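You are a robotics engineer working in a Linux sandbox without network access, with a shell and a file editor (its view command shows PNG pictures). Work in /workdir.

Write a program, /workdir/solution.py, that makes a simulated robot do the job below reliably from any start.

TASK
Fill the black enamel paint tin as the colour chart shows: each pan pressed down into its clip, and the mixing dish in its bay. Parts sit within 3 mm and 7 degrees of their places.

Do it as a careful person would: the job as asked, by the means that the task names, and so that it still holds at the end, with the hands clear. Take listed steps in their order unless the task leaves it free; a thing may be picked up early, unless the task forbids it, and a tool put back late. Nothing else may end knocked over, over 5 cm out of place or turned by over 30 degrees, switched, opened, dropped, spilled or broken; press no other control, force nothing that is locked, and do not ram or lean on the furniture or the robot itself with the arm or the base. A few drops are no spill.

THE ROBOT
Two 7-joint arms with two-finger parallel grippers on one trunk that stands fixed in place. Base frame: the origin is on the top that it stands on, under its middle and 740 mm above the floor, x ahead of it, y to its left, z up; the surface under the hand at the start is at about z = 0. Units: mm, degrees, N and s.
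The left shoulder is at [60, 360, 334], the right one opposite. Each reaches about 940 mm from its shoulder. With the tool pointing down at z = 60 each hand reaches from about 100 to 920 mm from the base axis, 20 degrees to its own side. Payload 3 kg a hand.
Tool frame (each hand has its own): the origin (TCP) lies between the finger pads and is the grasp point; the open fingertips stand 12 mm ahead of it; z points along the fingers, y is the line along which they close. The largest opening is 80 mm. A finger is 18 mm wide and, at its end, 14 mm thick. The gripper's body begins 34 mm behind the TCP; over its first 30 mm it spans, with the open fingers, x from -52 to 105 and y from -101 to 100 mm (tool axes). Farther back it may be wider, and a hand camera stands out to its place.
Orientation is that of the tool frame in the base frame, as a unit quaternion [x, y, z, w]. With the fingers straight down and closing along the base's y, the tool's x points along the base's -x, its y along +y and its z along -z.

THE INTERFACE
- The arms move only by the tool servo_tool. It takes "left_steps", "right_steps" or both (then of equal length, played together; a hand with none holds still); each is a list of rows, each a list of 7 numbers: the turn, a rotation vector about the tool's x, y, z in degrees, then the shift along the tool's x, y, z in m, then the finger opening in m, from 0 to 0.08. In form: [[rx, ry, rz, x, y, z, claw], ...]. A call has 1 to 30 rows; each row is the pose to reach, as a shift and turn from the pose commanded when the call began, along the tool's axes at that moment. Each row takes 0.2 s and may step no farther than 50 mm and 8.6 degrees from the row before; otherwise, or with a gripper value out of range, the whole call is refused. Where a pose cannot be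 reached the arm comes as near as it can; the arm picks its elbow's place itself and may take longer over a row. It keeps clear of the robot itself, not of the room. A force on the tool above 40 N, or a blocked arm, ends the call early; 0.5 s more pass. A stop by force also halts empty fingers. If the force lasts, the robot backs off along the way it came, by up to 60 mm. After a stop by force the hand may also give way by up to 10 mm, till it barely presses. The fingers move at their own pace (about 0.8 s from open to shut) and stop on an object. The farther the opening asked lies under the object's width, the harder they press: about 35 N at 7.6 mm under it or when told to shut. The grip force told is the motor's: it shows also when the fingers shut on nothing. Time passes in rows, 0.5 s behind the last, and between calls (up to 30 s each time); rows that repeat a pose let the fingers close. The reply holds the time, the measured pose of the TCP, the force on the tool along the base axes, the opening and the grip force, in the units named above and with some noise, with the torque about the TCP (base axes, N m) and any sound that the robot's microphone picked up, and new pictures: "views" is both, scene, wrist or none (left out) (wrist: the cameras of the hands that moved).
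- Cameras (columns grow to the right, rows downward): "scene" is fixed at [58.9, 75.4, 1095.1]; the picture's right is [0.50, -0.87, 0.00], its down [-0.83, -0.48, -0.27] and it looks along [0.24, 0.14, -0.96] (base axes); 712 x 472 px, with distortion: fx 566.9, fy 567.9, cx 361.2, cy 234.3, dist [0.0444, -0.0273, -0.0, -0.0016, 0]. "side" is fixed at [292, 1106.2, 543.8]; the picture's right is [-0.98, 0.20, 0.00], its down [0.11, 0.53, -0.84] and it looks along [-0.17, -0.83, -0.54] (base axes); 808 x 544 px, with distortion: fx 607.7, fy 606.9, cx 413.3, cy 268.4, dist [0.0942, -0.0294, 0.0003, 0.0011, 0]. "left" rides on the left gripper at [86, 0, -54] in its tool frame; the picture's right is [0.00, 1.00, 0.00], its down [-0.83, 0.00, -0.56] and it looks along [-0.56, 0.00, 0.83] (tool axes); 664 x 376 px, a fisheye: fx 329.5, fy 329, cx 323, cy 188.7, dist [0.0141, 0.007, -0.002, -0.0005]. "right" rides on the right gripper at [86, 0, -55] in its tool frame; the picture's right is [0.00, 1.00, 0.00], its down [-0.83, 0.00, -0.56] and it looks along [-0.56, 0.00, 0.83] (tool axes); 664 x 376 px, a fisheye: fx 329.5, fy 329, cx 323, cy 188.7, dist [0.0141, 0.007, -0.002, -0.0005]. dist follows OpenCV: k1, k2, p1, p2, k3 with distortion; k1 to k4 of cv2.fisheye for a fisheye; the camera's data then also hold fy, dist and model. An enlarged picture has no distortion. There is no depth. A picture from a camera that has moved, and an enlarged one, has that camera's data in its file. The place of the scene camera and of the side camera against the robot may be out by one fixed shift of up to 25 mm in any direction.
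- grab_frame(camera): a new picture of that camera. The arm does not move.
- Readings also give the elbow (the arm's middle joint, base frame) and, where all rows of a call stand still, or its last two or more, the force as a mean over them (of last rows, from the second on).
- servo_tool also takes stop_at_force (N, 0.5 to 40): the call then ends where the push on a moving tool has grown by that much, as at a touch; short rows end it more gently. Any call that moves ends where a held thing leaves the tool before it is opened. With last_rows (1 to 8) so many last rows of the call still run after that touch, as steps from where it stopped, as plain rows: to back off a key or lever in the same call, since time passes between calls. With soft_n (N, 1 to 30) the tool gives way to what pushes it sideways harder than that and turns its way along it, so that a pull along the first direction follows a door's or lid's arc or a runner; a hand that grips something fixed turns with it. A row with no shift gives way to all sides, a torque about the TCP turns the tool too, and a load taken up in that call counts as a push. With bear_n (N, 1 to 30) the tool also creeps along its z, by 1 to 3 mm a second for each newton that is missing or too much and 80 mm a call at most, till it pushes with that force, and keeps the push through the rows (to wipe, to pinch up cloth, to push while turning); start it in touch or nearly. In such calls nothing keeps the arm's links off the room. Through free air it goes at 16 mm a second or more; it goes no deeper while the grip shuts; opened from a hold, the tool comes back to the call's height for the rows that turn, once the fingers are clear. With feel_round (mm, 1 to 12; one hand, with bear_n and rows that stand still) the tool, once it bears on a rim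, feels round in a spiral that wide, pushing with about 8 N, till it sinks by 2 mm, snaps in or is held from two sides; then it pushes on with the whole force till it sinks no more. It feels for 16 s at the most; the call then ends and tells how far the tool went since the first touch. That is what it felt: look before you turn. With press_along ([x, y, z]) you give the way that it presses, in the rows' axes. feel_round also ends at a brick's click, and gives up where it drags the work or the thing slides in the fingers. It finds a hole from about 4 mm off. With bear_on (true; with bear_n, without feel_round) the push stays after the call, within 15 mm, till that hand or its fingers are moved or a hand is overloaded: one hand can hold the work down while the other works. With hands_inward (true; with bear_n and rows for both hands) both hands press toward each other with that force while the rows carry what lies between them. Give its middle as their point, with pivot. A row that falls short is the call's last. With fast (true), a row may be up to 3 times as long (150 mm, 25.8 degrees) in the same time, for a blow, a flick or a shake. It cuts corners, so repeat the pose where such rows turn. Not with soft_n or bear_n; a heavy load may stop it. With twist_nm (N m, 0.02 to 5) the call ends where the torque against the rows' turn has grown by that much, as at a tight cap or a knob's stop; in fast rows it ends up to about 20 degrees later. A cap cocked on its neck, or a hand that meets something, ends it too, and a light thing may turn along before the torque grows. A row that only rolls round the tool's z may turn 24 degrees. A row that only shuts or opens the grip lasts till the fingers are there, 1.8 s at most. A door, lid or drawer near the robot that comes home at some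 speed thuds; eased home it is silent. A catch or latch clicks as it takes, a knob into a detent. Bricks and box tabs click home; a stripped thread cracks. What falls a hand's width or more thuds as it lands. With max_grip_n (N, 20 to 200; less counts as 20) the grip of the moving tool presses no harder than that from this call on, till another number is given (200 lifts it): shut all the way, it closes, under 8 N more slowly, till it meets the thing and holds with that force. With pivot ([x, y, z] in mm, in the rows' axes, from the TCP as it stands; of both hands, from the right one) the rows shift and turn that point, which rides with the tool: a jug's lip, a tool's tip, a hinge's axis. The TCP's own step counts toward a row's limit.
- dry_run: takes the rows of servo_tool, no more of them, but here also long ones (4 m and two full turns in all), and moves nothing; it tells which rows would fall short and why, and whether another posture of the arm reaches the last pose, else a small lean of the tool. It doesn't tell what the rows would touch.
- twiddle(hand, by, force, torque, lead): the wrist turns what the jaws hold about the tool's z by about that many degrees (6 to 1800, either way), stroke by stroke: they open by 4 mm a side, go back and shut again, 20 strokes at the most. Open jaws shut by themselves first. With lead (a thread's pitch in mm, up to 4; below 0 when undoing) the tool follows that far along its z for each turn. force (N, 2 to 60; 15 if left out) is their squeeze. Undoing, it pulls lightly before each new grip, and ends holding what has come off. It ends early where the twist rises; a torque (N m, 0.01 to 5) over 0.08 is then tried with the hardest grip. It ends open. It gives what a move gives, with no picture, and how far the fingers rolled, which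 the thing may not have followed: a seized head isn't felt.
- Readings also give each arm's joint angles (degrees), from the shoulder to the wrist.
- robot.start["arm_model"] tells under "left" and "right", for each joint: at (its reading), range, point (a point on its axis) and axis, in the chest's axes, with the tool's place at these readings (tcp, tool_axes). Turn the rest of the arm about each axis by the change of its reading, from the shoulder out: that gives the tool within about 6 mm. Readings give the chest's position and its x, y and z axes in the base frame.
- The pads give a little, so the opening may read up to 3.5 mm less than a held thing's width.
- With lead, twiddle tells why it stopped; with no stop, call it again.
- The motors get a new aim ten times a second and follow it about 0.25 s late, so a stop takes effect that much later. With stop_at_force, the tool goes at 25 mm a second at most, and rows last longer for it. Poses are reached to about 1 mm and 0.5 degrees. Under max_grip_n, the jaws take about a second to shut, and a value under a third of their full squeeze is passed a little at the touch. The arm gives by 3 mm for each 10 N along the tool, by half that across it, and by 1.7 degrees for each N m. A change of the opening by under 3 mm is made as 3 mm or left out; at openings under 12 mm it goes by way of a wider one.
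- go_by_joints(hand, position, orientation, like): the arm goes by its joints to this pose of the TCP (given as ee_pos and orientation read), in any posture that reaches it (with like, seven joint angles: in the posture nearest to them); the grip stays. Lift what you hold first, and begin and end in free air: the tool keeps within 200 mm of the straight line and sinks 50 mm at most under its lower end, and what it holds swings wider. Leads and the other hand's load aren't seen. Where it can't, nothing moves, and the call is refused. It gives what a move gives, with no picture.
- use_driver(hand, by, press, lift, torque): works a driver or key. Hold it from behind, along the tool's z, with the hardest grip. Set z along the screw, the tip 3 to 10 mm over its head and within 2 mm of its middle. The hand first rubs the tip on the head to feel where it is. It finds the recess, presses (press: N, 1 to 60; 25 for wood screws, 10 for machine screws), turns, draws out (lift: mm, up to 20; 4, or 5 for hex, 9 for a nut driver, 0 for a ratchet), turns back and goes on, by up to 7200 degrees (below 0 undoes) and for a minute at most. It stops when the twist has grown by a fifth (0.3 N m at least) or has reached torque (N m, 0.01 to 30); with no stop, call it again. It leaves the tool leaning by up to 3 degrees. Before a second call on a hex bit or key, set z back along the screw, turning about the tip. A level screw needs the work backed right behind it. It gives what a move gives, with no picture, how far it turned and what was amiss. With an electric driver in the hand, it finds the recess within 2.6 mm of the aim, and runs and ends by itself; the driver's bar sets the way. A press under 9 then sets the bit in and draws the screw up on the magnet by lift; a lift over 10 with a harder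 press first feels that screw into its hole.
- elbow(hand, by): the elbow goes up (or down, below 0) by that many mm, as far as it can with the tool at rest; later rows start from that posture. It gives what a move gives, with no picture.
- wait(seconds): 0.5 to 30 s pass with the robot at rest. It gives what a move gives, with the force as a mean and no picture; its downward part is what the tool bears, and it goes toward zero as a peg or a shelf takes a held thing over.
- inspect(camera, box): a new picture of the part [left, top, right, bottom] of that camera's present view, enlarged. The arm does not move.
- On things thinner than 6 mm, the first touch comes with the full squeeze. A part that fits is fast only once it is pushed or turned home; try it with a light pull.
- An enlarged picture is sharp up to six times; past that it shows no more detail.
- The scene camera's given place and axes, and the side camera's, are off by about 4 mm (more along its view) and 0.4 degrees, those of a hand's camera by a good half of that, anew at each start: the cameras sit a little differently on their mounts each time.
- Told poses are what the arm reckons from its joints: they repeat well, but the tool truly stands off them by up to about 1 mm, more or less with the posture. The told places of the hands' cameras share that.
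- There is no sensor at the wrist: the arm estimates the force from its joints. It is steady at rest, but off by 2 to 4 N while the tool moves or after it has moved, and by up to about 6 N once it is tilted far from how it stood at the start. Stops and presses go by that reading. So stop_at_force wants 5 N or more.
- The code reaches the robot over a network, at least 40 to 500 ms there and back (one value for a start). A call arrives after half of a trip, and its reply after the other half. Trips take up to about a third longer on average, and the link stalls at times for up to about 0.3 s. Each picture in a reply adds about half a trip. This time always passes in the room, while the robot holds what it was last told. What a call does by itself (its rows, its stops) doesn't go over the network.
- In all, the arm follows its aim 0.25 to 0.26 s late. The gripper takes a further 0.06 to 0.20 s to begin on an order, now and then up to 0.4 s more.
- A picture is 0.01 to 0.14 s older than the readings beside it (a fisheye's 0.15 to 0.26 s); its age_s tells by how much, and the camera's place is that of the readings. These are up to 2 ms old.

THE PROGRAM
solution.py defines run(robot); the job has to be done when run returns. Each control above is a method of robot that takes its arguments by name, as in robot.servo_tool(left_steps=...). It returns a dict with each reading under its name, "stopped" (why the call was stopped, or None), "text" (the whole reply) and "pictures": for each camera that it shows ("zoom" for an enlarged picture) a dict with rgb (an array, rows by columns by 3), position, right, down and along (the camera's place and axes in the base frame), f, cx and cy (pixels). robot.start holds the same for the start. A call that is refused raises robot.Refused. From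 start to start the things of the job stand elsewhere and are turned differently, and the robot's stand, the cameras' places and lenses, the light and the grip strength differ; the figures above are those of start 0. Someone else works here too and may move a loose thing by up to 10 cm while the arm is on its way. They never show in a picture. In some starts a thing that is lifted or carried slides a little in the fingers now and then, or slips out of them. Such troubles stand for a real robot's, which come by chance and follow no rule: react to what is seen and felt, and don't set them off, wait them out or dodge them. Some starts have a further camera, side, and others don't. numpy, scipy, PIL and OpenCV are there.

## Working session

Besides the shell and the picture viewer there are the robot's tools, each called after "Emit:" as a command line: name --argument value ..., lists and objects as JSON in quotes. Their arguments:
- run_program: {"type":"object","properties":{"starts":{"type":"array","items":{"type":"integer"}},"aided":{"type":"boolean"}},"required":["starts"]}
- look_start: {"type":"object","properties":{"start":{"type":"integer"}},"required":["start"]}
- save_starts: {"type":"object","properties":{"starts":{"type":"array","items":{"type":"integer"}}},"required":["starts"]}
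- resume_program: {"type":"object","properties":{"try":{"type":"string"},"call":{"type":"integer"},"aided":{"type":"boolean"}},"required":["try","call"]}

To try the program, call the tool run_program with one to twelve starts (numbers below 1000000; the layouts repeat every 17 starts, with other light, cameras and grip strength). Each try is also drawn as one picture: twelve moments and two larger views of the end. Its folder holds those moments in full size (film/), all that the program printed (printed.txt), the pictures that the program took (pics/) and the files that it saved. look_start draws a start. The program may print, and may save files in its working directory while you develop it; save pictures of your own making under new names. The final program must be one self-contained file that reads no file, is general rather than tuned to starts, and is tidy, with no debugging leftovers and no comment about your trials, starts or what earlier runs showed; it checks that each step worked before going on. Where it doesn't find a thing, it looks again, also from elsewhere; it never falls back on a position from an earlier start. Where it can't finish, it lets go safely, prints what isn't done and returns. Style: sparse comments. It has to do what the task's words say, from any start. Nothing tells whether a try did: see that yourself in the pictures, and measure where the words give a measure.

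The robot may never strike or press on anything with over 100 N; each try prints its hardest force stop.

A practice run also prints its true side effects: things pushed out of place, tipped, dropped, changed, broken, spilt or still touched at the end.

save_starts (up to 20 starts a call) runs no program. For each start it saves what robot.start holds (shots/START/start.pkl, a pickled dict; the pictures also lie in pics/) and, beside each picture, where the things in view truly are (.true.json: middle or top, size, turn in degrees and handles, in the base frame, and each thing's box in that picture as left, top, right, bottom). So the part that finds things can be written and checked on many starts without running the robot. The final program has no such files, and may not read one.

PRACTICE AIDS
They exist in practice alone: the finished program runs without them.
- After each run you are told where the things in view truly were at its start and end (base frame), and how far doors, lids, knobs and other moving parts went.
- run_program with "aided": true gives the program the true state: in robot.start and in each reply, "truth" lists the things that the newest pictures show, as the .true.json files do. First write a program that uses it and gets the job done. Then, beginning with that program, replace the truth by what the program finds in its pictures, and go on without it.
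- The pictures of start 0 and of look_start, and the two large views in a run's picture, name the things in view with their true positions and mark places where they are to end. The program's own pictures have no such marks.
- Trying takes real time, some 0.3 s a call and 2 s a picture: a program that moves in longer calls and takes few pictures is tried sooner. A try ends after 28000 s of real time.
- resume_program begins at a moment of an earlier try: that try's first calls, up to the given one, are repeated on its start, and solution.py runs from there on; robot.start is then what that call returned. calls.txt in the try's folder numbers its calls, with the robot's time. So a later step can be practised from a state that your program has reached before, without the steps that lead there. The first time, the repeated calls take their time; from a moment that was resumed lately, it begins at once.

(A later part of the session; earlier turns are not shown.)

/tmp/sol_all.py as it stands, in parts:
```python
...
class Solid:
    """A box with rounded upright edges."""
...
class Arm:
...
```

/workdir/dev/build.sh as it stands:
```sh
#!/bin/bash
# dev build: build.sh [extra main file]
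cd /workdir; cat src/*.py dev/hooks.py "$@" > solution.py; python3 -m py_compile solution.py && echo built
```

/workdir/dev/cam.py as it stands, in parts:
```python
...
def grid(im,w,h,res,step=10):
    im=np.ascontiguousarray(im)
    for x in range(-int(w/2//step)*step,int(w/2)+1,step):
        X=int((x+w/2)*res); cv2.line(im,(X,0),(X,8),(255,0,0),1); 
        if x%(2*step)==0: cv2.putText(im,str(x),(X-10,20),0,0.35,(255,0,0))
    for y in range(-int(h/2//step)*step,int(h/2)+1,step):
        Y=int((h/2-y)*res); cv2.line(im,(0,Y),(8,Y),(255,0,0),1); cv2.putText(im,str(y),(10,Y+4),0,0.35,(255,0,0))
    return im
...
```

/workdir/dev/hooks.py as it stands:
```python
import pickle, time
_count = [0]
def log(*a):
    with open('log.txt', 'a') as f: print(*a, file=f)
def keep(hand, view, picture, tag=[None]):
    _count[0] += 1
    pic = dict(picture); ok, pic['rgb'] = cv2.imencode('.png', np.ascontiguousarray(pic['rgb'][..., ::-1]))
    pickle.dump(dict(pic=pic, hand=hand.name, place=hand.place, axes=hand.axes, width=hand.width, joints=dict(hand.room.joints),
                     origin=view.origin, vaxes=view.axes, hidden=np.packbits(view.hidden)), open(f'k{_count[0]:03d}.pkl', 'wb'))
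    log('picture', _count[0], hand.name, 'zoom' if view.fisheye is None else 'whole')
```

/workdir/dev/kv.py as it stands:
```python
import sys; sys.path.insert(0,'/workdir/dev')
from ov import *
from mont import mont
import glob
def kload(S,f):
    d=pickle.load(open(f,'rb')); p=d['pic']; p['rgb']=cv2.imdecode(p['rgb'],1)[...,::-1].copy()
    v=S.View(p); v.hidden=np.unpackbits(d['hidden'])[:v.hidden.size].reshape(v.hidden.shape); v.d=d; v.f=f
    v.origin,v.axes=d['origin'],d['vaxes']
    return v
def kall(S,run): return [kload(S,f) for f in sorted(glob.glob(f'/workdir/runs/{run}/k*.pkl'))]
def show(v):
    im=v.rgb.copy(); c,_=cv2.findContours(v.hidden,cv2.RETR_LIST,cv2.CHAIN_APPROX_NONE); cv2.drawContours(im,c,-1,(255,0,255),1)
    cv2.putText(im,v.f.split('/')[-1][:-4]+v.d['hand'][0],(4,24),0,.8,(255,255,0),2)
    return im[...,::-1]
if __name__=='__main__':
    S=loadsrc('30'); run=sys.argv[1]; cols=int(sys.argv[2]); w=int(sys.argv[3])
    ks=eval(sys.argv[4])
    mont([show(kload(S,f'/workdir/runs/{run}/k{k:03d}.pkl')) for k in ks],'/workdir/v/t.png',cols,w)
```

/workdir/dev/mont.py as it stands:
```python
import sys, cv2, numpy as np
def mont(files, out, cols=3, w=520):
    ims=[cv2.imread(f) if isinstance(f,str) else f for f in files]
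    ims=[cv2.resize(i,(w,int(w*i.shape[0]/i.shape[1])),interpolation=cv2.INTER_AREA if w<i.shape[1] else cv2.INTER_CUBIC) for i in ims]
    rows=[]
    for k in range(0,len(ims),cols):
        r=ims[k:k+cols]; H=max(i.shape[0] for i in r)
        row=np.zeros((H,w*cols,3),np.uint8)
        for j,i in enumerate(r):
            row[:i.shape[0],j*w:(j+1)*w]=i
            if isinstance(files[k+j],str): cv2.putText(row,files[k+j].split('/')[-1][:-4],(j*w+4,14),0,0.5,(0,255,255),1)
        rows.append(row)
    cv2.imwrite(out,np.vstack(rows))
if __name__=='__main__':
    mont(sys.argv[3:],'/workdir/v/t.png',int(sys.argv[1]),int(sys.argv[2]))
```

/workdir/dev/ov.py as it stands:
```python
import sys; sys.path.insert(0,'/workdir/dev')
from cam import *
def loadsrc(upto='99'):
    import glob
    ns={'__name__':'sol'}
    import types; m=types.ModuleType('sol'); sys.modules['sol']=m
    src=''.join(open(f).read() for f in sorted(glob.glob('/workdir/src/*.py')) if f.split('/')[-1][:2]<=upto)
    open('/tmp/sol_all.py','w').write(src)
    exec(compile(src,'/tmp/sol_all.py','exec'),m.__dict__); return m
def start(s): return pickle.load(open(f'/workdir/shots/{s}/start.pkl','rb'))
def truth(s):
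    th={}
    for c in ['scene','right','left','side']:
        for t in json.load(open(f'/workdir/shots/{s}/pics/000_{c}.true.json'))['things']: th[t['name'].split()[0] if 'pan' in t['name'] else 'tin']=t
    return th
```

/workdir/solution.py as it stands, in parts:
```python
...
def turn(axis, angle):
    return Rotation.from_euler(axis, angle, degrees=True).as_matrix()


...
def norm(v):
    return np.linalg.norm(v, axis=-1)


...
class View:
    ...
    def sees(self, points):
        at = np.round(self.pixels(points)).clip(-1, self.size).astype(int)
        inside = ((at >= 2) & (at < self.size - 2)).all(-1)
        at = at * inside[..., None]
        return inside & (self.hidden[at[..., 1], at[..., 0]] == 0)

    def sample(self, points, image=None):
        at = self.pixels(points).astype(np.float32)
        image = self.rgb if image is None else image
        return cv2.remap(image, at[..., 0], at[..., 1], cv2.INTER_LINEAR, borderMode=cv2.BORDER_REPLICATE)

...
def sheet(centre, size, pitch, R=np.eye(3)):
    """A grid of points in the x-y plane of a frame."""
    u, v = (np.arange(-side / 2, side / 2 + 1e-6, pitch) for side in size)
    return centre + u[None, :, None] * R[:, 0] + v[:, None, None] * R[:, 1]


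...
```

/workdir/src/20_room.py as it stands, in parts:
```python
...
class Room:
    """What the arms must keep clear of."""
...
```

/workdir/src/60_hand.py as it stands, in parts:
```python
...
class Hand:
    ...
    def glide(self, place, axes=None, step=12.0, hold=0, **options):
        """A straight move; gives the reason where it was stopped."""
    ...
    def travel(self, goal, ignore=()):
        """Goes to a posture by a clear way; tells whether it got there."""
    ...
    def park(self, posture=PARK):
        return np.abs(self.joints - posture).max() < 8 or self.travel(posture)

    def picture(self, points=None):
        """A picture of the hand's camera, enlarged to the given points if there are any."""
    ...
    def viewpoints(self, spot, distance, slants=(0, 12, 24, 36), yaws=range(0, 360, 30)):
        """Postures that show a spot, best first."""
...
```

Emit:
run_program --starts '[0,1,2,3,6,7,9,11,14,16]'

```text
start 0: the program ran to its end; ended at 72 s after 60 calls; force stops 0; side effects: none; picture: runs/009_start0/film.png
truly, at the start (base frame, mm): black enamel paint tin middle [301.0, 264.0, 11.0], turned -97.0 degrees; lemon watercolour pan middle [371.0, 437.0, 6.0], turned -129.0 degrees; orange watercolour pan middle [387.0, 541.0, 6.0], turned 117.0 degrees; scarlet watercolour pan middle [348.0, 63.0, 12.0], turned -91.0 degrees; rose watercolour pan middle [382.0, 592.0, 6.0], turned -86.0 degrees; violet watercolour pan middle [226.0, -80.0, 12.0], turned -26.0 degrees; cobalt watercolour pan middle [174.0, -173.0, 6.0], turned -64.0 degrees; sky watercolour pan middle [448.0, 95.0, 6.0], turned -129.0 degrees; teal watercolour pan middle [108.0, 605.0, 6.0], turned -154.0 degrees; lime watercolour pan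 middle [236.0, 562.0, 12.0], turned -33.0 degrees; forest watercolour pan middle [537.0, -60.0, 6.0], turned -81.0 degrees; ochre watercolour pan middle [258.0, 679.0, 6.0], turned 36.0 degrees; sienna watercolour pan middle [422.0, 441.0, 6.0], turned -78.0 degrees; maroon watercolour pan middle [83.0, -21.0, 6.0], turned -144.0 degrees; grey watercolour pan middle [229.0, 507.0, 12.0], turned -160.0 degrees; black watercolour pan middle [270.0, -196.0, 6.0], turned -174.0 degrees
truly, at the end (base frame, mm): black enamel paint tin middle [301.0, 264.0, 11.0], turned -97.0 degrees; lemon watercolour pan middle [371.0, 437.0, 6.0], turned -129.0 degrees; orange watercolour pan middle [387.0, 541.0, 6.0], turned 117.0 degrees; scarlet watercolour pan middle [348.0, 63.0, 12.0], turned -91.0 degrees; rose watercolour pan middle [382.0, 592.0, 6.0], turned -86.0 degrees; violet watercolour pan middle [226.0, -80.0, 12.0], turned -26.0 degrees; cobalt watercolour pan middle [174.0, -173.0, 6.0], turned -64.0 degrees; sky watercolour pan middle [448.0, 95.0, 6.0], turned -129.0 degrees; teal watercolour pan middle [108.0, 605.0, 6.0], turned -154.0 degrees; lime watercolour pan middle [236.0, 562.0, 12.0], turned -33.0 degrees; forest watercolour pan middle [537.0, -60.0, 6.0], turned -81.0 degrees; ochre watercolour pan middle [258.0, 679.0, 6.0], turned 36.0 degrees; sienna watercolour pan middle [422.0, 441.0, 6.0], turned -78.0 degrees; maroon watercolour pan middle [83.0, -21.0, 6.0], turned -144.0 degrees; grey watercolour pan middle [229.0, 507.0, 12.0], turned -160.0 degrees; black watercolour pan middle [270.0, -196.0, 6.0], turned -174.0 degrees

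start 1: the program ran to its end; ended at 76 s after 60 calls; force stops 0; side effects: none; picture: runs/009_start1/film.png
truly, at the start (base frame, mm): black enamel paint tin middle [310.0, 163.0, 11.0], turned -87.0 degrees; lemon watercolour pan middle [239.0, 487.0, 12.0], turned 144.0 degrees; orange watercolour pan middle [325.0, 447.0, 6.0], turned -82.0 degrees; scarlet watercolour pan middle [324.0, -33.0, 12.0], turned 146.0 degrees; rose watercolour pan middle [387.0, 419.0, 6.0], turned 94.0 degrees; violet watercolour pan middle [338.0, -261.0, 6.0], turned -116.0 degrees; cobalt watercolour pan middle [260.0, -268.0, 6.0], turned 32.0 degrees; sky watercolour pan middle [538.0, -36.0, 6.0], turned -130.0 degrees; teal watercolour pan middle [359.0, 569.0, 6.0], turned -137.0 degrees; lime watercolour pan middle [177.0, 396.0, 12.0], turned -26.0 degrees; forest watercolour pan middle [232.0, -128.0, 12.0], turned 17.0 degrees; ochre watercolour pan middle [236.0, 435.0, 12.0], turned -61.0 degrees; sienna watercolour pan middle [335.0, 403.0, 6.0], turned 79.0 degrees; maroon watercolour pan middle [122.0, 54.0, 6.0], turned -56.0 degrees; grey watercolour pan middle [196.0, 240.0, 6.0], turned -109.0 degrees; black watercolour pan middle [158.0, -205.0, 6.0], turned -12.0 degrees
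truly, at the end (base frame, mm): black enamel paint tin middle [310.0, 163.0, 11.0], turned -87.0 degrees; lemon watercolour pan middle [239.0, 487.0, 12.0], turned 144.0 degrees; orange watercolour pan middle [325.0, 447.0, 6.0], turned -82.0 degrees; scarlet watercolour pan middle [324.0, -33.0, 12.0], turned 146.0 degrees; rose watercolour pan middle [387.0, 419.0, 6.0], turned 94.0 degrees; violet watercolour pan middle [338.0, -261.0, 6.0], turned -116.0 degrees; cobalt watercolour pan middle [260.0, -268.0, 6.0], turned 32.0 degrees; sky watercolour pan middle [538.0, -36.0, 6.0], turned -130.0 degrees; teal watercolour pan middle [359.0, 569.0, 6.0], turned -137.0 degrees; lime watercolour pan middle [177.0, 396.0, 12.0], turned -26.0 degrees; forest watercolour pan middle [232.0, -128.0, 12.0], turned 17.0 degrees; ochre watercolour pan middle [236.0, 435.0, 12.0], turned -61.0 degrees; sienna watercolour pan middle [335.0, 403.0, 6.0], turned 79.0 degrees; maroon watercolour pan middle [122.0, 54.0, 6.0], turned -56.0 degrees; grey watercolour pan middle [196.0, 240.0, 6.0], turned -109.0 degrees; black watercolour pan middle [158.0, -205.0, 6.0], turned -12.0 degrees

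start 2: the program ran to its end; ended at 66 s after 60 calls; force stops 0; side effects: none; picture: runs/009_start2/film.png
truly, at the start (base frame, mm): black enamel paint tin middle [273.0, 160.0, 11.0], turned -89.0 degrees; lemon watercolour pan middle [401.0, 548.0, 6.0], turned 1.0 degrees; orange watercolour pan middle [76.0, 468.0, 6.0], turned -76.0 degrees; scarlet watercolour pan middle [263.0, -131.0, 12.0], turned 26.0 degrees; rose watercolour pan middle [236.0, 499.0, 12.0], turned -103.0 degrees; violet watercolour pan middle [84.0, 104.0, 6.0], turned -73.0 degrees; cobalt watercolour pan middle [288.0, -55.0, 12.0], turned 151.0 degrees; sky watercolour pan middle [246.0, -23.0, 12.0], turned -95.0 degrees; teal watercolour pan middle [158.0, 102.0, 6.0], turned 9.0 degrees; lime watercolour pan middle [408.0, 342.0, 6.0], turned -137.0 degrees; forest watercolour pan middle [79.0, 36.0, 6.0], turned 87.0 degrees; ochre watercolour pan middle [113.0, 237.0, 6.0], turned -6.0 degrees; sienna watercolour pan middle [408.0, 400.0, 6.0], turned -10.0 degrees; maroon watercolour pan middle [180.0, -224.0, 6.0], turned -166.0 degrees; grey watercolour pan middle [305.0, 568.0, 6.0], turned -79.0 degrees; black watercolour pan middle [85.0, -49.0, 6.0], turned -37.0 degrees
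truly, at the end (base frame, mm): black enamel paint tin middle [273.0, 160.0, 11.0], turned -89.0 degrees; lemon watercolour pan middle [401.0, 548.0, 6.0], turned 1.0 degrees; orange watercolour pan middle [76.0, 468.0, 6.0], turned -76.0 degrees; scarlet watercolour pan middle [263.0, -131.0, 12.0], turned 26.0 degrees; rose watercolour pan middle [236.0, 499.0, 12.0], turned -103.0 degrees; violet watercolour pan middle [84.0, 104.0, 6.0], turned -73.0 degrees; cobalt watercolour pan middle [288.0, -55.0, 12.0], turned 151.0 degrees; sky watercolour pan middle [246.0, -23.0, 12.0], turned -95.0 degrees; teal watercolour pan middle [158.0, 102.0, 6.0], turned 9.0 degrees; lime watercolour pan middle [408.0, 342.0, 6.0], turned -137.0 degrees; forest watercolour pan middle [79.0, 36.0, 6.0], turned 87.0 degrees; ochre watercolour pan middle [113.0, 237.0, 6.0], turned -6.0 degrees; sienna watercolour pan middle [408.0, 400.0, 6.0], turned -10.0 degrees; maroon watercolour pan middle [180.0, -224.0, 6.0], turned -166.0 degrees; grey watercolour pan middle [305.0, 568.0, 6.0], turned -79.0 degrees; black watercolour pan middle [85.0, -49.0, 6.0], turned -37.0 degrees

start 3: the program ran to its end; ended at 87 s after 60 calls; force stops 0; side effects: none; picture: runs/009_start3/film.png
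truly, at the start (base frame, mm): black enamel paint tin middle [314.0, 67.0, 11.0], turned -168.0 degrees; lemon watercolour pan middle [449.0, 229.0, 6.0], turned -123.0 degrees; orange watercolour pan middle [441.0, 460.0, 6.0], turned -3.0 degrees; scarlet watercolour pan middle [315.0, -328.0, 6.0], turned -34.0 degrees; rose watercolour pan middle [513.0, 351.0, 6.0], turned -62.0 degrees; violet watercolour pan middle [440.0, -179.0, 6.0], turned 8.0 degrees; cobalt watercolour pan middle [404.0, -318.0, 6.0], turned -113.0 degrees; sky watercolour pan middle [296.0, -238.0, 12.0], turned -29.0 degrees; teal watercolour pan middle [251.0, 334.0, 12.0], turned 70.0 degrees; lime watercolour pan middle [164.0, 442.0, 6.0], turned -43.0 degrees; forest watercolour pan middle [293.0, -161.0, 12.0], turned -167.0 degrees; ochre watercolour pan middle [265.0, 489.0, 6.0], turned 80.0 degrees; sienna watercolour pan middle [351.0, 348.0, 12.0], turned -10.0 degrees; maroon watercolour pan middle [108.0, -103.0, 6.0], turned -152.0 degrees; grey watercolour pan middle [189.0, 387.0, 6.0], turned 140.0 degrees; black watercolour pan middle [169.0, -69.0, 6.0], turned 42.0 degrees
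truly, at the end (base frame, mm): black enamel paint tin middle [314.0, 67.0, 11.0], turned -168.0 degrees; lemon watercolour pan middle [449.0, 229.0, 6.0], turned -123.0 degrees; orange watercolour pan middle [441.0, 460.0, 6.0], turned -3.0 degrees; scarlet watercolour pan middle [315.0, -328.0, 6.0], turned -34.0 degrees; rose watercolour pan middle [513.0, 351.0, 6.0], turned -62.0 degrees; violet watercolour pan middle [440.0, -179.0, 6.0], turned 8.0 degrees; cobalt watercolour pan middle [404.0, -318.0, 6.0], turned -113.0 degrees; sky watercolour pan middle [296.0, -238.0, 12.0], turned -29.0 degrees; teal watercolour pan middle [251.0, 334.0, 12.0], turned 70.0 degrees; lime watercolour pan middle [164.0, 442.0, 6.0], turned -43.0 degrees; forest watercolour pan middle [293.0, -161.0, 12.0], turned -167.0 degrees; ochre watercolour pan middle [265.0, 489.0, 6.0], turned 80.0 degrees; sienna watercolour pan middle [351.0, 348.0, 12.0], turned -10.0 degrees; maroon watercolour pan middle [108.0, -103.0, 6.0], turned -152.0 degrees; grey watercolour pan middle [189.0, 387.0, 6.0], turned 140.0 degrees; black watercolour pan middle [169.0, -69.0, 6.0], turned 42.0 degrees

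start 6: the program ran to its end; ended at 65 s after 61 calls; force stops 0; side effects: none; picture: runs/009_start6/film.png
truly, at the start (base frame, mm): black enamel paint tin middle [300.0, 202.0, 11.0], turned 165.0 degrees; lemon watercolour pan middle [406.0, 564.0, 6.0], turned 149.0 degrees; orange watercolour pan middle [419.0, 501.0, 6.0], turned 90.0 degrees; scarlet watercolour pan middle [283.0, -100.0, 12.0], turned 1.0 degrees; rose watercolour pan middle [339.0, 548.0, 6.0], turned -84.0 degrees; violet watercolour pan middle [252.0, -155.0, 12.0], turned 35.0 degrees; cobalt watercolour pan middle [362.0, -269.0, 6.0], turned -171.0 degrees; sky watercolour pan middle [158.0, -244.0, 6.0], turned -176.0 degrees; teal watercolour pan middle [249.0, 563.0, 6.0], turned 5.0 degrees; lime watercolour pan middle [121.0, 519.0, 6.0], turned 52.0 degrees; forest watercolour pan middle [181.0, -101.0, 6.0], turned 177.0 degrees; ochre watercolour pan middle [290.0, 500.0, 12.0], turned -165.0 degrees; sienna watercolour pan middle [419.0, 387.0, 6.0], turned -124.0 degrees; maroon watercolour pan middle [95.0, -145.0, 6.0], turned -156.0 degrees; grey watercolour pan middle [477.0, 303.0, 6.0], turned 20.0 degrees; black watercolour pan middle [467.0, 58.0, 6.0], turned 66.0 degrees
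truly, at the end (base frame, mm): black enamel paint tin middle [300.0, 202.0, 11.0], turned 165.0 degrees; lemon watercolour pan middle [406.0, 564.0, 6.0], turned 149.0 degrees; orange watercolour pan middle [419.0, 501.0, 6.0], turned 90.0 degrees; scarlet watercolour pan middle [283.0, -100.0, 12.0], turned 1.0 degrees; rose watercolour pan middle [339.0, 548.0, 6.0], turned -84.0 degrees; violet watercolour pan middle [252.0, -155.0, 12.0], turned 35.0 degrees; cobalt watercolour pan middle [362.0, -269.0, 6.0], turned -171.0 degrees; sky watercolour pan middle [158.0, -244.0, 6.0], turned -176.0 degrees; teal watercolour pan middle [249.0, 563.0, 6.0], turned 5.0 degrees; lime watercolour pan middle [121.0, 519.0, 6.0], turned 52.0 degrees; forest watercolour pan middle [181.0, -101.0, 6.0], turned 177.0 degrees; ochre watercolour pan middle [290.0, 500.0, 12.0], turned -165.0 degrees; sienna watercolour pan middle [419.0, 387.0, 6.0], turned -124.0 degrees; maroon watercolour pan middle [95.0, -145.0, 6.0], turned -156.0 degrees; grey watercolour pan middle [477.0, 303.0, 6.0], turned 20.0 degrees; black watercolour pan middle [467.0, 58.0, 6.0], turned 66.0 degrees

start 7: the program ran to its end; ended at 65 s after 60 calls; force stops 0; side effects: none; picture: runs/009_start7/film.png
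truly, at the start (base frame, mm): black enamel paint tin middle [214.0, -2.0, 11.0], turned 9.0 degrees; lemon watercolour pan middle [368.0, 274.0, 6.0], turned 128.0 degrees; orange watercolour pan middle [240.0, 410.0, 12.0], turned -83.0 degrees; scarlet watercolour pan middle [436.0, -52.0, 6.0], turned 173.0 degrees; rose watercolour pan middle [296.0, 286.0, 12.0], turned -118.0 degrees; violet watercolour pan middle [425.0, 10.0, 6.0], turned -39.0 degrees; cobalt watercolour pan middle [269.0, -127.0, 12.0], turned 122.0 degrees; sky watercolour pan middle [46.0, -152.0, 6.0], turned 24.0 degrees; teal watercolour pan middle [368.0, 375.0, 6.0], turned 72.0 degrees; lime watercolour pan middle [354.0, 199.0, 6.0], turned 86.0 degrees; forest watercolour pan middle [400.0, -334.0, 6.0], turned -7.0 degrees; ochre watercolour pan middle [390.0, 87.0, 6.0], turned 145.0 degrees; sienna watercolour pan middle [383.0, 148.0, 6.0], turned 90.0 degrees; maroon watercolour pan middle [172.0, -119.0, 6.0], turned -91.0 degrees; grey watercolour pan middle [296.0, 382.0, 12.0], turned -159.0 degrees; black watercolour pan middle [381.0, -184.0, 12.0], turned -113.0 degrees
truly, at the end (base frame, mm): black enamel paint tin middle [214.0, -2.0, 11.0], turned 9.0 degrees; lemon watercolour pan middle [368.0, 274.0, 6.0], turned 128.0 degrees; orange watercolour pan middle [240.0, 410.0, 12.0], turned -83.0 degrees; scarlet watercolour pan middle [436.0, -52.0, 6.0], turned 173.0 degrees; rose watercolour pan middle [296.0, 286.0, 12.0], turned -118.0 degrees; violet watercolour pan middle [425.0, 10.0, 6.0], turned -39.0 degrees; cobalt watercolour pan middle [269.0, -127.0, 12.0], turned 122.0 degrees; sky watercolour pan middle [46.0, -152.0, 6.0], turned 24.0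 degrees; teal watercolour pan middle [368.0, 375.0, 6.0], turned 72.0 degrees; lime watercolour pan middle [354.0, 199.0, 6.0], turned 86.0 degrees; forest watercolour pan middle [400.0, -334.0, 6.0], turned -7.0 degrees; ochre watercolour pan middle [390.0, 87.0, 6.0], turned 145.0 degrees; sienna watercolour pan middle [383.0, 148.0, 6.0], turned 90.0 degrees; maroon watercolour pan middle [172.0, -119.0, 6.0], turned -91.0 degrees; grey watercolour pan middle [296.0, 382.0, 12.0], turned -159.0 degrees; black watercolour pan middle [381.0, -184.0, 12.0], turned -113.0 degrees

start 9: the program ran to its end; ended at 66 s after 60 calls; force stops 0; side effects: none; picture: runs/009_start9/film.png
truly, at the start (base frame, mm): black enamel paint tin middle [310.0, 264.0, 11.0], turned -91.0 degrees; lemon watercolour pan middle [294.0, 507.0, 12.0], turned 6.0 degrees; orange watercolour pan middle [270.0, 679.0, 6.0], turned 164.0 degrees; scarlet watercolour pan middle [229.0, 29.0, 12.0], turned 82.0 degrees; rose watercolour pan middle [191.0, 218.0, 6.0], turned -121.0 degrees; violet watercolour pan middle [100.0, 106.0, 6.0], turned 95.0 degrees; cobalt watercolour pan middle [315.0, -1.0, 12.0], turned -153.0 degrees; sky watercolour pan middle [93.0, 8.0, 6.0], turned 28.0 degrees; teal watercolour pan middle [380.0, 515.0, 6.0], turned -33.0 degrees; lime watercolour pan middle [376.0, 447.0, 6.0], turned 13.0 degrees; forest watercolour pan middle [473.0, 66.0, 6.0], turned 28.0 degrees; ochre watercolour pan middle [481.0, 658.0, 6.0], turned -85.0 degrees; sienna watercolour pan middle [211.0, 522.0, 12.0], turned -15.0 degrees; maroon watercolour pan middle [400.0, -25.0, 12.0], turned 56.0 degrees; grey watercolour pan middle [298.0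, 598.0, 12.0], turned 16.0 degrees; black watercolour pan middle [230.0, -24.0, 12.0], turned 169.0 degrees
truly, at the end (base frame, mm): black enamel paint tin middle [310.0, 264.0, 11.0], turned -91.0 degrees; lemon watercolour pan middle [294.0, 507.0, 12.0], turned 6.0 degrees; orange watercolour pan middle [270.0, 679.0, 6.0], turned 164.0 degrees; scarlet watercolour pan middle [229.0, 29.0, 12.0], turned 82.0 degrees; rose watercolour pan middle [191.0, 218.0, 6.0], turned -121.0 degrees; violet watercolour pan middle [100.0, 106.0, 6.0], turned 95.0 degrees; cobalt watercolour pan middle [315.0, -1.0, 12.0], turned -153.0 degrees; sky watercolour pan middle [93.0, 8.0, 6.0], turned 28.0 degrees; teal watercolour pan middle [380.0, 515.0, 6.0], turned -33.0 degrees; lime watercolour pan middle [376.0, 447.0, 6.0], turned 13.0 degrees; forest watercolour pan middle [473.0, 66.0, 6.0], turned 28.0 degrees; ochre watercolour pan middle [481.0, 658.0, 6.0], turned -85.0 degrees; sienna watercolour pan middle [211.0, 522.0, 12.0], turned -15.0 degrees; maroon watercolour pan middle [400.0, -25.0, 12.0], turned 56.0 degrees; grey watercolour pan middle [298.0, 598.0, 12.0], turned 16.0 degrees; black watercolour pan middle [230.0, -24.0, 12.0], turned 169.0 degrees

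start 11: the program ran to its end; ended at 60 s after 60 calls; force stops 0; side effects: none; picture: runs/009_start11/film.png
truly, at the start (base frame, mm): black enamel paint tin middle [295.0, 62.0, 11.0], turned -92.0 degrees; lemon watercolour pan middle [139.0, 433.0, 6.0], turned -9.0 degrees; orange watercolour pan middle [466.0, 318.0, 6.0], turned -41.0 degrees; scarlet watercolour pan middle [344.0, -287.0, 12.0], turned -18.0 degrees; rose watercolour pan middle [387.0, 304.0, 6.0], turned 131.0 degrees; violet watercolour pan middle [442.0, -172.0, 6.0], turned 31.0 degrees; cobalt watercolour pan middle [249.0, -221.0, 12.0], turned 28.0 degrees; sky watercolour pan middle [300.0, -367.0, 6.0], turned 139.0 degrees; teal watercolour pan middle [247.0, 323.0, 12.0], turned -13.0 degrees; lime watercolour pan middle [269.0, 477.0, 6.0], turned 129.0 degrees; forest watercolour pan middle [181.0, 110.0, 6.0], turned 122.0 degrees; ochre watercolour pan middle [279.0, 248.0, 12.0], turned -94.0 degrees; sienna watercolour pan middle [78.0, 141.0, 6.0], turned 118.0 degrees; maroon watercolour pan middle [453.0, -107.0, 6.0], turned 78.0 degrees; grey watercolour pan middle [391.0, 249.0, 6.0], turned 150.0 degrees; black watercolour pan middle [225.0, -406.0, 6.0], turned -5.0 degrees
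truly, at the end (base frame, mm): black enamel paint tin middle [295.0, 62.0, 11.0], turned -92.0 degrees; lemon watercolour pan middle [139.0, 433.0, 6.0], turned -9.0 degrees; orange watercolour pan middle [466.0, 318.0, 6.0], turned -41.0 degrees; scarlet watercolour pan middle [344.0, -287.0, 12.0], turned -18.0 degrees; rose watercolour pan middle [387.0, 304.0, 6.0], turned 131.0 degrees; violet watercolour pan middle [442.0, -172.0, 6.0], turned 31.0 degrees; cobalt watercolour pan middle [249.0, -221.0, 12.0], turned 28.0 degrees; sky watercolour pan middle [300.0, -367.0, 6.0], turned 139.0 degrees; teal watercolour pan middle [247.0, 323.0, 12.0], turned -13.0 degrees; lime watercolour pan middle [269.0, 477.0, 6.0], turned 129.0 degrees; forest watercolour pan middle [181.0, 110.0, 6.0], turned 122.0 degrees; ochre watercolour pan middle [279.0, 248.0, 12.0], turned -94.0 degrees; sienna watercolour pan middle [78.0, 141.0, 6.0], turned 118.0 degrees; maroon watercolour pan middle [453.0, -107.0, 6.0], turned 78.0 degrees; grey watercolour pan middle [391.0, 249.0, 6.0], turned 150.0 degrees; black watercolour pan middle [225.0, -406.0, 6.0], turned -5.0 degrees

start 14: the program ran to its end; ended at 67 s after 60 calls; force stops 0; side effects: none; picture: runs/009_start14/film.png
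truly, at the start (base frame, mm): black enamel paint tin middle [292.0, 357.0, 11.0], turned -78.0 degrees; lemon watercolour pan middle [164.0, 286.0, 6.0], turned 176.0 degrees; orange watercolour pan middle [393.0, 590.0, 6.0], turned -109.0 degrees; scarlet watercolour pan middle [444.0, 129.0, 6.0], turned 1.0 degrees; rose watercolour pan middle [394.0, 541.0, 6.0], turned -81.0 degrees; violet watercolour pan middle [574.0, 79.0, 6.0], turned -54.0 degrees; cobalt watercolour pan middle [277.0, -37.0, 6.0], turned -8.0 degrees; sky watercolour pan middle [326.0, 31.0, 12.0], turned -112.0 degrees; teal watercolour pan middle [353.0, 763.0, 6.0], turned 18.0 degrees; lime watercolour pan middle [130.0, 544.0, 6.0], turned -82.0 degrees; forest watercolour pan middle [336.0, 177.0, 12.0], turned 75.0 degrees; ochre watercolour pan middle [431.0, 648.0, 6.0], turned 140.0 degrees; sienna watercolour pan middle [322.0, 632.0, 12.0], turned -164.0 degrees; maroon watercolour pan middle [246.0, 163.0, 12.0], turned -101.0 degrees; grey watercolour pan middle [22.0, 696.0, 6.0], turned -84.0 degrees; black watercolour pan middle [401.0, -50.0, 6.0], turned -123.0 degrees
truly, at the end (base frame, mm): black enamel paint tin middle [292.0, 357.0, 11.0], turned -78.0 degrees; lemon watercolour pan middle [164.0, 286.0, 6.0], turned 176.0 degrees; orange watercolour pan middle [393.0, 590.0, 6.0], turned -109.0 degrees; scarlet watercolour pan middle [444.0, 129.0, 6.0], turned 1.0 degrees; rose watercolour pan middle [394.0, 541.0, 6.0], turned -81.0 degrees; violet watercolour pan middle [574.0, 79.0, 6.0], turned -54.0 degrees; cobalt watercolour pan middle [277.0, -37.0, 6.0], turned -8.0 degrees; sky watercolour pan middle [326.0, 31.0, 12.0], turned -112.0 degrees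; teal watercolour pan middle [353.0, 763.0, 6.0], turned 18.0 degrees; lime watercolour pan middle [130.0, 544.0, 6.0], turned -82.0 degrees; forest watercolour pan middle [336.0, 177.0, 12.0], turned 75.0 degrees; ochre watercolour pan middle [431.0, 648.0, 6.0], turned 140.0 degrees; sienna watercolour pan middle [322.0, 632.0, 12.0], turned -164.0 degrees; maroon watercolour pan middle [246.0, 163.0, 12.0], turned -101.0 degrees; grey watercolour pan middle [22.0, 696.0, 6.0], turned -84.0 degrees; black watercolour pan middle [401.0, -50.0, 6.0], turned -123.0 degrees

start 16: the program ran to its end; ended at 68 s after 60 calls; force stops 0; side effects: none; picture: runs/009_start16/film.png
truly, at the start (base frame, mm): black enamel paint tin middle [361.0, 123.0, 11.0], turned -3.0 degrees; lemon watercolour pan middle [217.0, 337.0, 12.0], turned -116.0 degrees; orange watercolour pan middle [330.0, 586.0, 6.0], turned 25.0 degrees; scarlet watercolour pan middle [270.0, -178.0, 12.0], turned 7.0 degrees; rose watercolour pan middle [472.0, 387.0, 6.0], turned 9.0 degrees; violet watercolour pan middle [409.0, -261.0, 6.0], turned -46.0 degrees; cobalt watercolour pan middle [350.0, -299.0, 6.0], turned -147.0 degrees; sky watercolour pan middle [459.0, -37.0, 6.0], turned 71.0 degrees; teal watercolour pan middle [371.0, 357.0, 6.0], turned 101.0 degrees; lime watercolour pan middle [261.0, 384.0, 12.0], turned -121.0 degrees; forest watercolour pan middle [101.0, -194.0, 6.0], turned -144.0 degrees; ochre watercolour pan middle [397.0, 493.0, 6.0], turned 121.0 degrees; sienna watercolour pan middle [254.0, 545.0, 6.0], turned -105.0 degrees; maroon watercolour pan middle [103.0, 56.0, 6.0], turned -158.0 degrees; grey watercolour pan middle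 [229.0, 491.0, 6.0], turned 116.0 degrees; black watercolour pan middle [268.0, -104.0, 12.0], turned -3.0 degrees
truly, at the end (base frame, mm): black enamel paint tin middle [361.0, 123.0, 11.0], turned -3.0 degrees; lemon watercolour pan middle [217.0, 337.0, 12.0], turned -116.0 degrees; orange watercolour pan middle [330.0, 586.0, 6.0], turned 25.0 degrees; scarlet watercolour pan middle [270.0, -178.0, 12.0], turned 7.0 degrees; rose watercolour pan middle [472.0, 387.0, 6.0], turned 9.0 degrees; violet watercolour pan middle [409.0, -261.0, 6.0], turned -46.0 degrees; cobalt watercolour pan middle [350.0, -299.0, 6.0], turned -147.0 degrees; sky watercolour pan middle [459.0, -37.0, 6.0], turned 71.0 degrees; teal watercolour pan middle [371.0, 357.0, 6.0], turned 101.0 degrees; lime watercolour pan middle [261.0, 384.0, 12.0], turned -121.0 degrees; forest watercolour pan middle [101.0, -194.0, 6.0], turned -144.0 degrees; ochre watercolour pan middle [397.0, 493.0, 6.0], turned 121.0 degrees; sienna watercolour pan middle [254.0, 545.0, 6.0], turned -105.0 degrees; maroon watercolour pan middle [103.0, 56.0, 6.0], turned -158.0 degrees; grey watercolour pan middle [229.0, 491.0, 6.0], turned 116.0 degrees; black watercolour pan middle [268.0, -104.0, 12.0], turned -3.0 degrees
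```

```bash
cd /workdir
grep -h "refused\|no view" runs/009*/log.txt; cat > /tmp/a.py <<'E'
import sys; sys.path.insert(0,'dev')
from kv import *
S=loadsrc('30')
out=[]
for s in (3,11,14):
    vs=kall(S,f'009_start{s}')
    P=S.sheet(np.array([280,170,10.]),(1500,800),1.6,S.turn('z',-90)@np.diag([1,-1,1]))
    best=np.full(P.shape[:2],-1.); im=np.zeros(P.shape,np.uint8)
    for v in vs[1::2]:
        d=v.origin-P; w=np.where(v.sees(P),d[...,2]/S.norm(d),-1); m=w>best; best[m]=w[m]; im[m]=v.sample(P)[m]
    out.append(im[...,::-1])
vs=[kload(S,f'runs/009_start{s}/k033.pkl') for s in (0,7,14)]
a=np.vstack(out); b=np.vstack([cv2.resize(v.rgb[...,::-1],(880,a.shape[0]//3)) for v in vs])
cv2.imwrite('v/t.png',np.hstack([a,b]))
E
python3 /tmp/a.py
```

```text
(no output)
```

View /workdir/v/t.png

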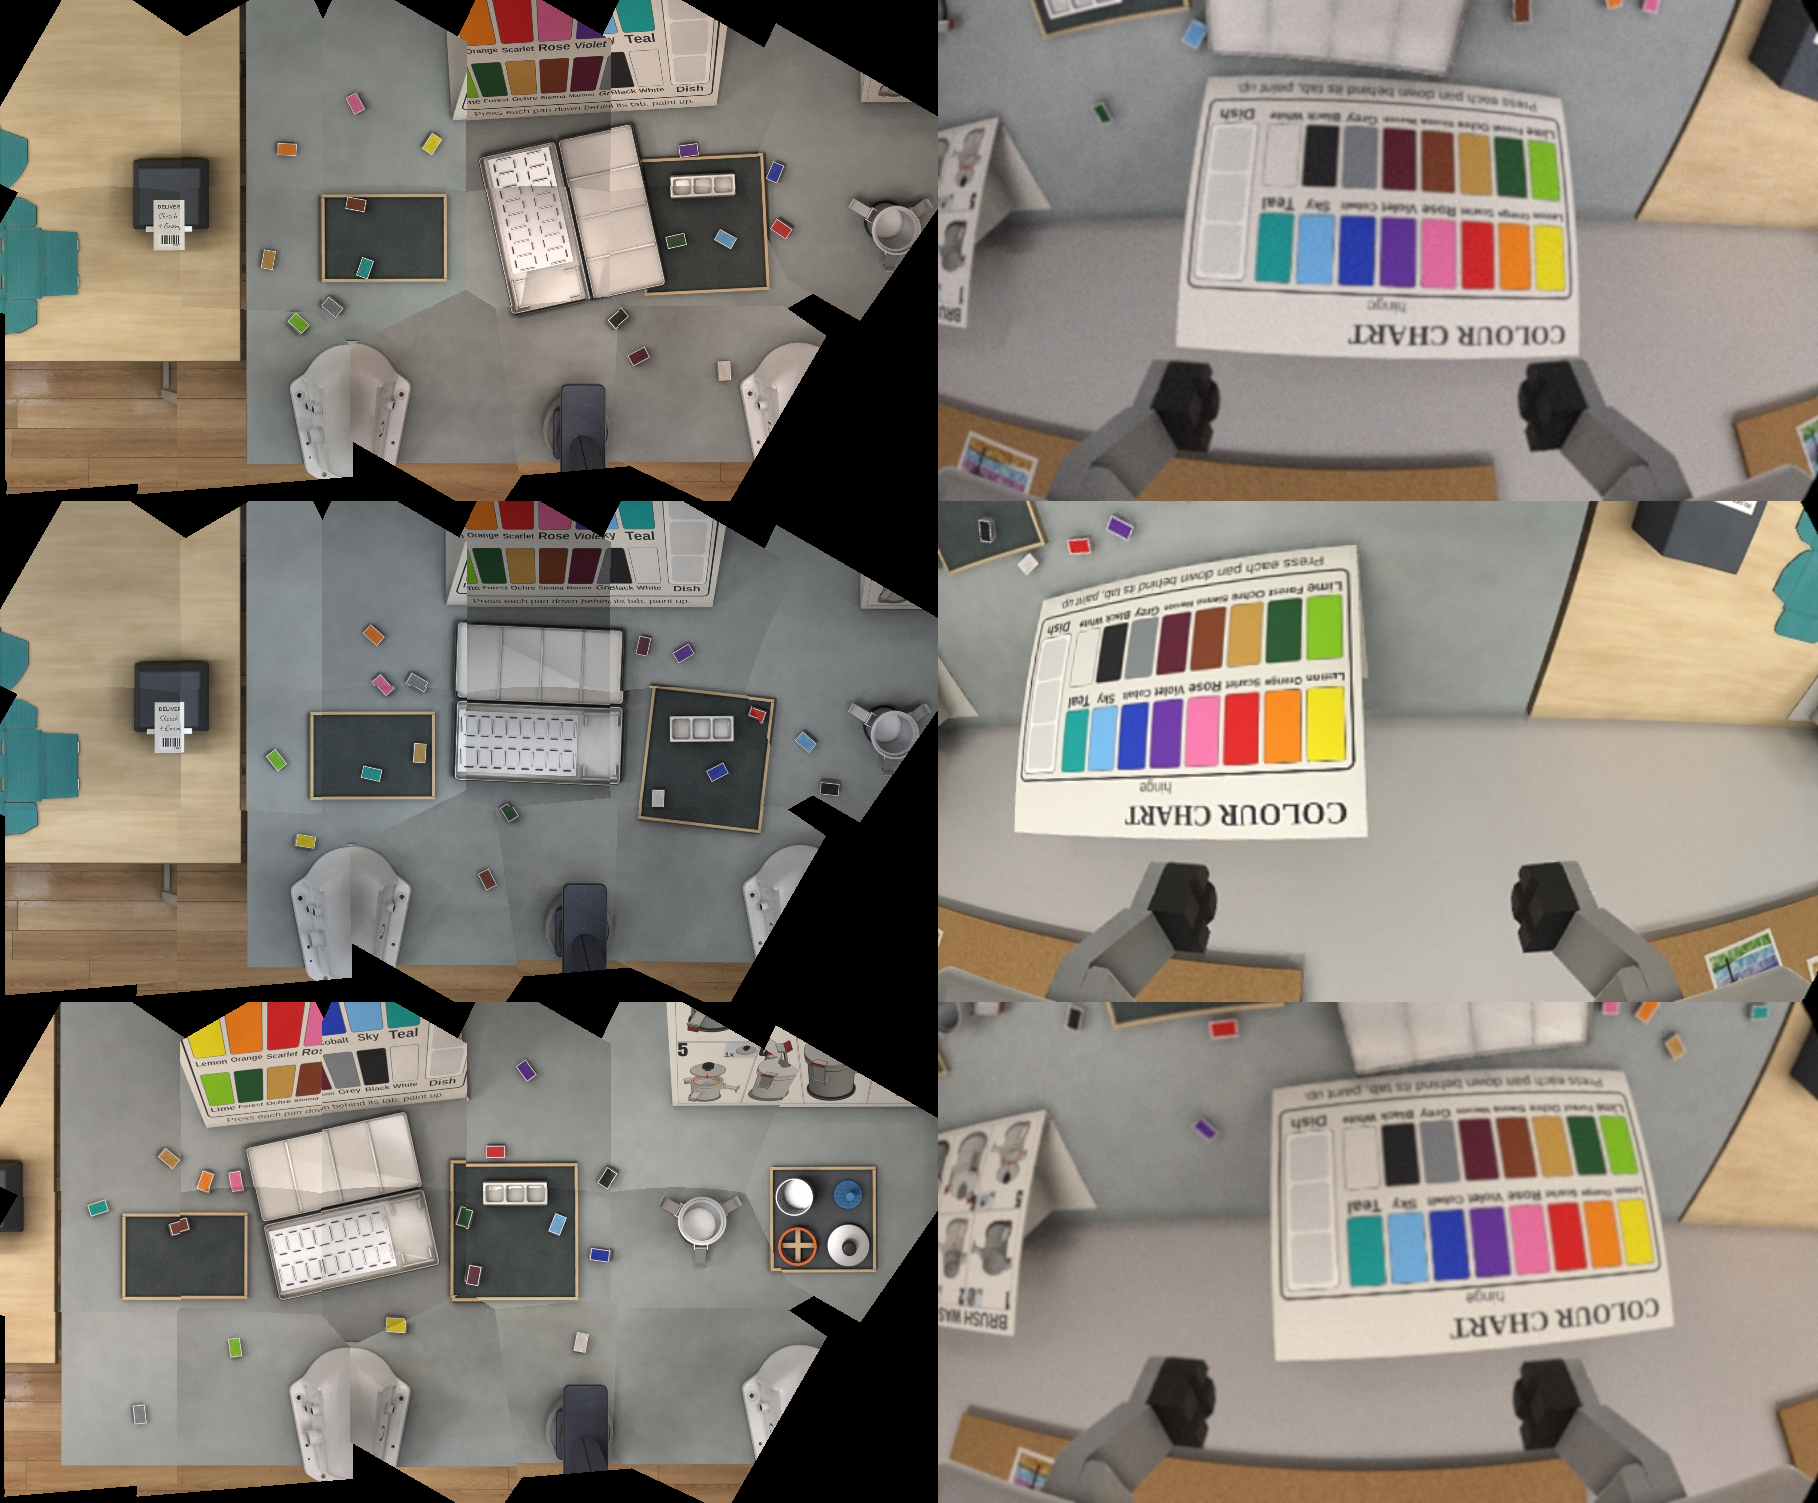

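```bash
cd /workdir && cat > /tmp/a.py <<'E'
import sys; sys.path.insert(0,'dev')
from kv import *
from scipy.optimize import minimize
S=loadsrc('30')
def frame(p):
    x,y,yaw,lean=p
    R=S.turn('z',yaw)@S.turn('y',lean)@np.array([[0,0,-1],[-1,0,0],[0,1,0.]])
    return np.array([x,y,0.]),R
out=[]
for s,p0 in ((11,(515,70,0,32)),(14,(520,400,10,32)),(0,(510,290,-5,32))):
    vs=kall(S,f'009_start{s}'); vs=[v for v in vs[::2]]
    def ims(p,pitch,blur):
        o,R=frame(p); P=S.sheet(o+R[:,1]*150,(380,260),pitch,R); r=[]
        for v in vs:
            m=v.sees(P); d=v.origin-o
            if m.mean()>.4 and d@R[:,2]>150:
                g=v.sample(P).astype(np.float32); g=cv2.GaussianBlur(g,(0,0),blur); r.append((g/g[m].mean(),m))
        return r
    def cost(p,blur):
        r=ims([p[0],p0[1],p[1],p[2]],2,blur); G=np.array([g for g,_ in r]); M=np.array([m for _,m in r])[...,None]
        mean=(G*M).sum(0)/np.maximum(M.sum(0),1); return (((G-mean)**2)*M).sum()/M.sum()
    p=[p0[0],p0[2],p0[3]]
    for b in (4,1.5): p=minimize(cost,p,args=(b,),method='Nelder-Mead',options=dict(initial_simplex=p+np.r_[[[0,0,0]],np.diag([8,3,3])],xatol=.05,fatol=1e-5)).x
    print(s,p.round(1))
    o,R=frame([p[0],p0[1],p[1],p[2]]); P=S.sheet(o+R[:,1]*150,(500,340),.6,R)[::-1]
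    out.append(grid(vs[-1].sample(P),500,340,1/.6,10)[...,::-1])
cv2.imwrite('v/t.png',np.hstack(out[:2]))
E
python3 /tmp/a.py
```

```text
11 [ 5.102e+02 -4.000e-01  3.050e+01]
14 [495.3   7.1  30.5]
0 [512.1  -3.4  31. ]
```

View /workdir/v/t.png

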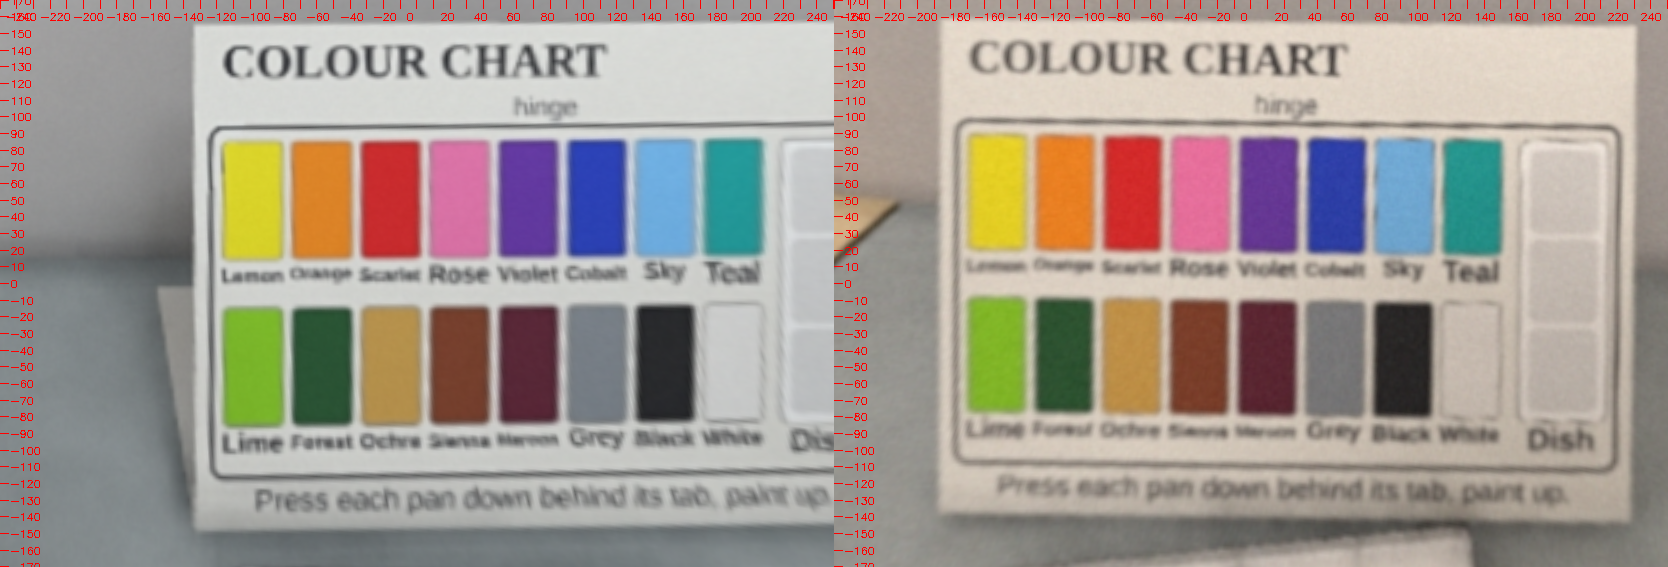

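```bash
cd /workdir
ls runs/00[2-6]_start0 | head -80; ls runs/00[3-6]_start0/pics | head -70
```

```text
runs/002_start0:
a0.pkl
a0.png
a1.pkl
a1.png
a10.pkl
a10.png
a11.pkl
a11.png
a12.pkl
a12.png
a13.pkl
a13.png
a2.pkl
a2.png
a3.pkl
a3.png
a4.pkl
a4.png
a5.pkl
a5.png
a6.pkl
a6.png
a7.pkl
a7.png
a8.pkl
a8.png
a9.pkl
a9.png
calls.txt
film
film.png
pics
printed.txt
solution.py

runs/003_start0:
calls.txt
film
film.png
h0.pkl
h0.png
h1.pkl
h1.png
h2.pkl
h2.png
h3.pkl
h3.png
p0.pkl
p0.png
p1.pkl
p1.png
p2.pkl
p2.png
p3.pkl
p3.png
pics
printed.txt
shut.pkl
shut.png
solution.py

runs/004_start0:
b0.pkl
b0.png
b1.pkl
b1.png
b2.pkl
b2.png
b3.pkl
b3.png
b4.pkl
b4.png
b5.pkl
b5.png
b6.pkl
b6.png
b6s.pkl
b6s.png
b7.pkl
runs/003_start0/pics:
000_left.json
000_left.png
000_right.json
000_right.png
000_scene.json
000_scene.png
000_side.json
000_side.png
003_zoom.json
003_zoom.png
006_zoom.json
006_zoom.png
009_zoom.json
009_zoom.png
012_zoom.json
012_zoom.png
013_left.json
013_left.png
032_right.json
032_right.png
034_right.json
034_right.png
037_right.json
037_right.png
039_right.json
039_right.png

runs/004_start0/pics:
000_left.json
000_left.png
000_right.json
000_right.png
000_scene.json
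000_scene.png
000_side.json
000_side.png
005_right.json
005_right.png
006_zoom.json
006_zoom.png
011_zoom.json
011_zoom.png
014_right.json
014_right.png
018_right.json
018_right.png
019_zoom.json
019_zoom.png
021_zoom.json
021_zoom.png
022_zoom.json
022_zoom.png
025_zoom.json
025_zoom.png
027_zoom.json
027_zoom.png
033_zoom.json
033_zoom.png

runs/005_start0/pics:
000_left.json
000_left.png
000_right.json
000_right.png
000_scene.json
000_scene.png
000_side.json
000_side.png
001_zoom.json
```

```bash
cd /workdir && cat > /tmp/m.py <<'E'

def run(robot):
    chest = np.array(robot.start['chest position'])
    arms = {name: Arm(name, robot.start['arm_model'][name], chest) for name in ('left', 'right')}
    room = Room(arms)
    hands = {name: Hand(robot, room, name) for name in arms}
    for hand in hands.values():
        hand.asked = 80.0
        hand.glide(np.array([min(hand.place[0], 440), hand.place[1], 370]), step=40)
    room.solids['unseen'] = [Solid((500, 0, 20), (1200, 3000, 40)), Solid((750, 0, 145), (500, 3000, 290)), Solid((300, -600, 80), (1200, 740, 160))]
    hands['left'].park()
    hand = hands['right']
    Rt = turn('z', -97)
    tin = np.array([301, 264, 10.])
    jobs = [(tin + Rt @ [-30, 0, 0], 230, 210, 10, (-7, 173, 83, -97)), (tin + Rt @ [80, 0, 0], 180, 130, 25, (-7, 173, 83, -97)),
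            (np.array([372, -22, 20.]), 180, 120, 30, (0, 90, 180, 270)), (np.array([178, 130, 12.]), 150, 50, 20, (90, 180)),
            (np.array([371, 437, 12.]), 170, 50, 20, (83,))]
    for spot, d, size, slant, yaws in jobs:
        for yaw in yaws:
            for cost, q in hand.viewpoints(spot, d, (slant, slant + 10), (yaw,))[:3]:
                if hand.travel(q):
                    log('spot', spot, yaw)
                    hand.picture(sheet(spot, (size, size), size / 2, turn('z', yaw)))
                    break
E
dev/build.sh /tmp/m.py && python3 dev/fake.py 0
```

```text
built
spot [304.6560803  293.77638455  10.        ] -7
spot [304.6560803  293.77638455  10.        ] 173
spot [304.6560803  293.77638455  10.        ] 83
spot [304.6560803  293.77638455  10.        ] -97
spot [291.25045253 184.59630787  10.        ] -7
spot [291.25045253 184.59630787  10.        ] 173
spot [291.25045253 184.59630787  10.        ] 83
spot [291.25045253 184.59630787  10.        ] -97
spot [372. -22.  20.] 0
spot [372. -22.  20.] 90
spot [372. -22.  20.] 270
spot [178. 130.  12.] 90
spot [178. 130.  12.] 180
1.3362536430358887
```

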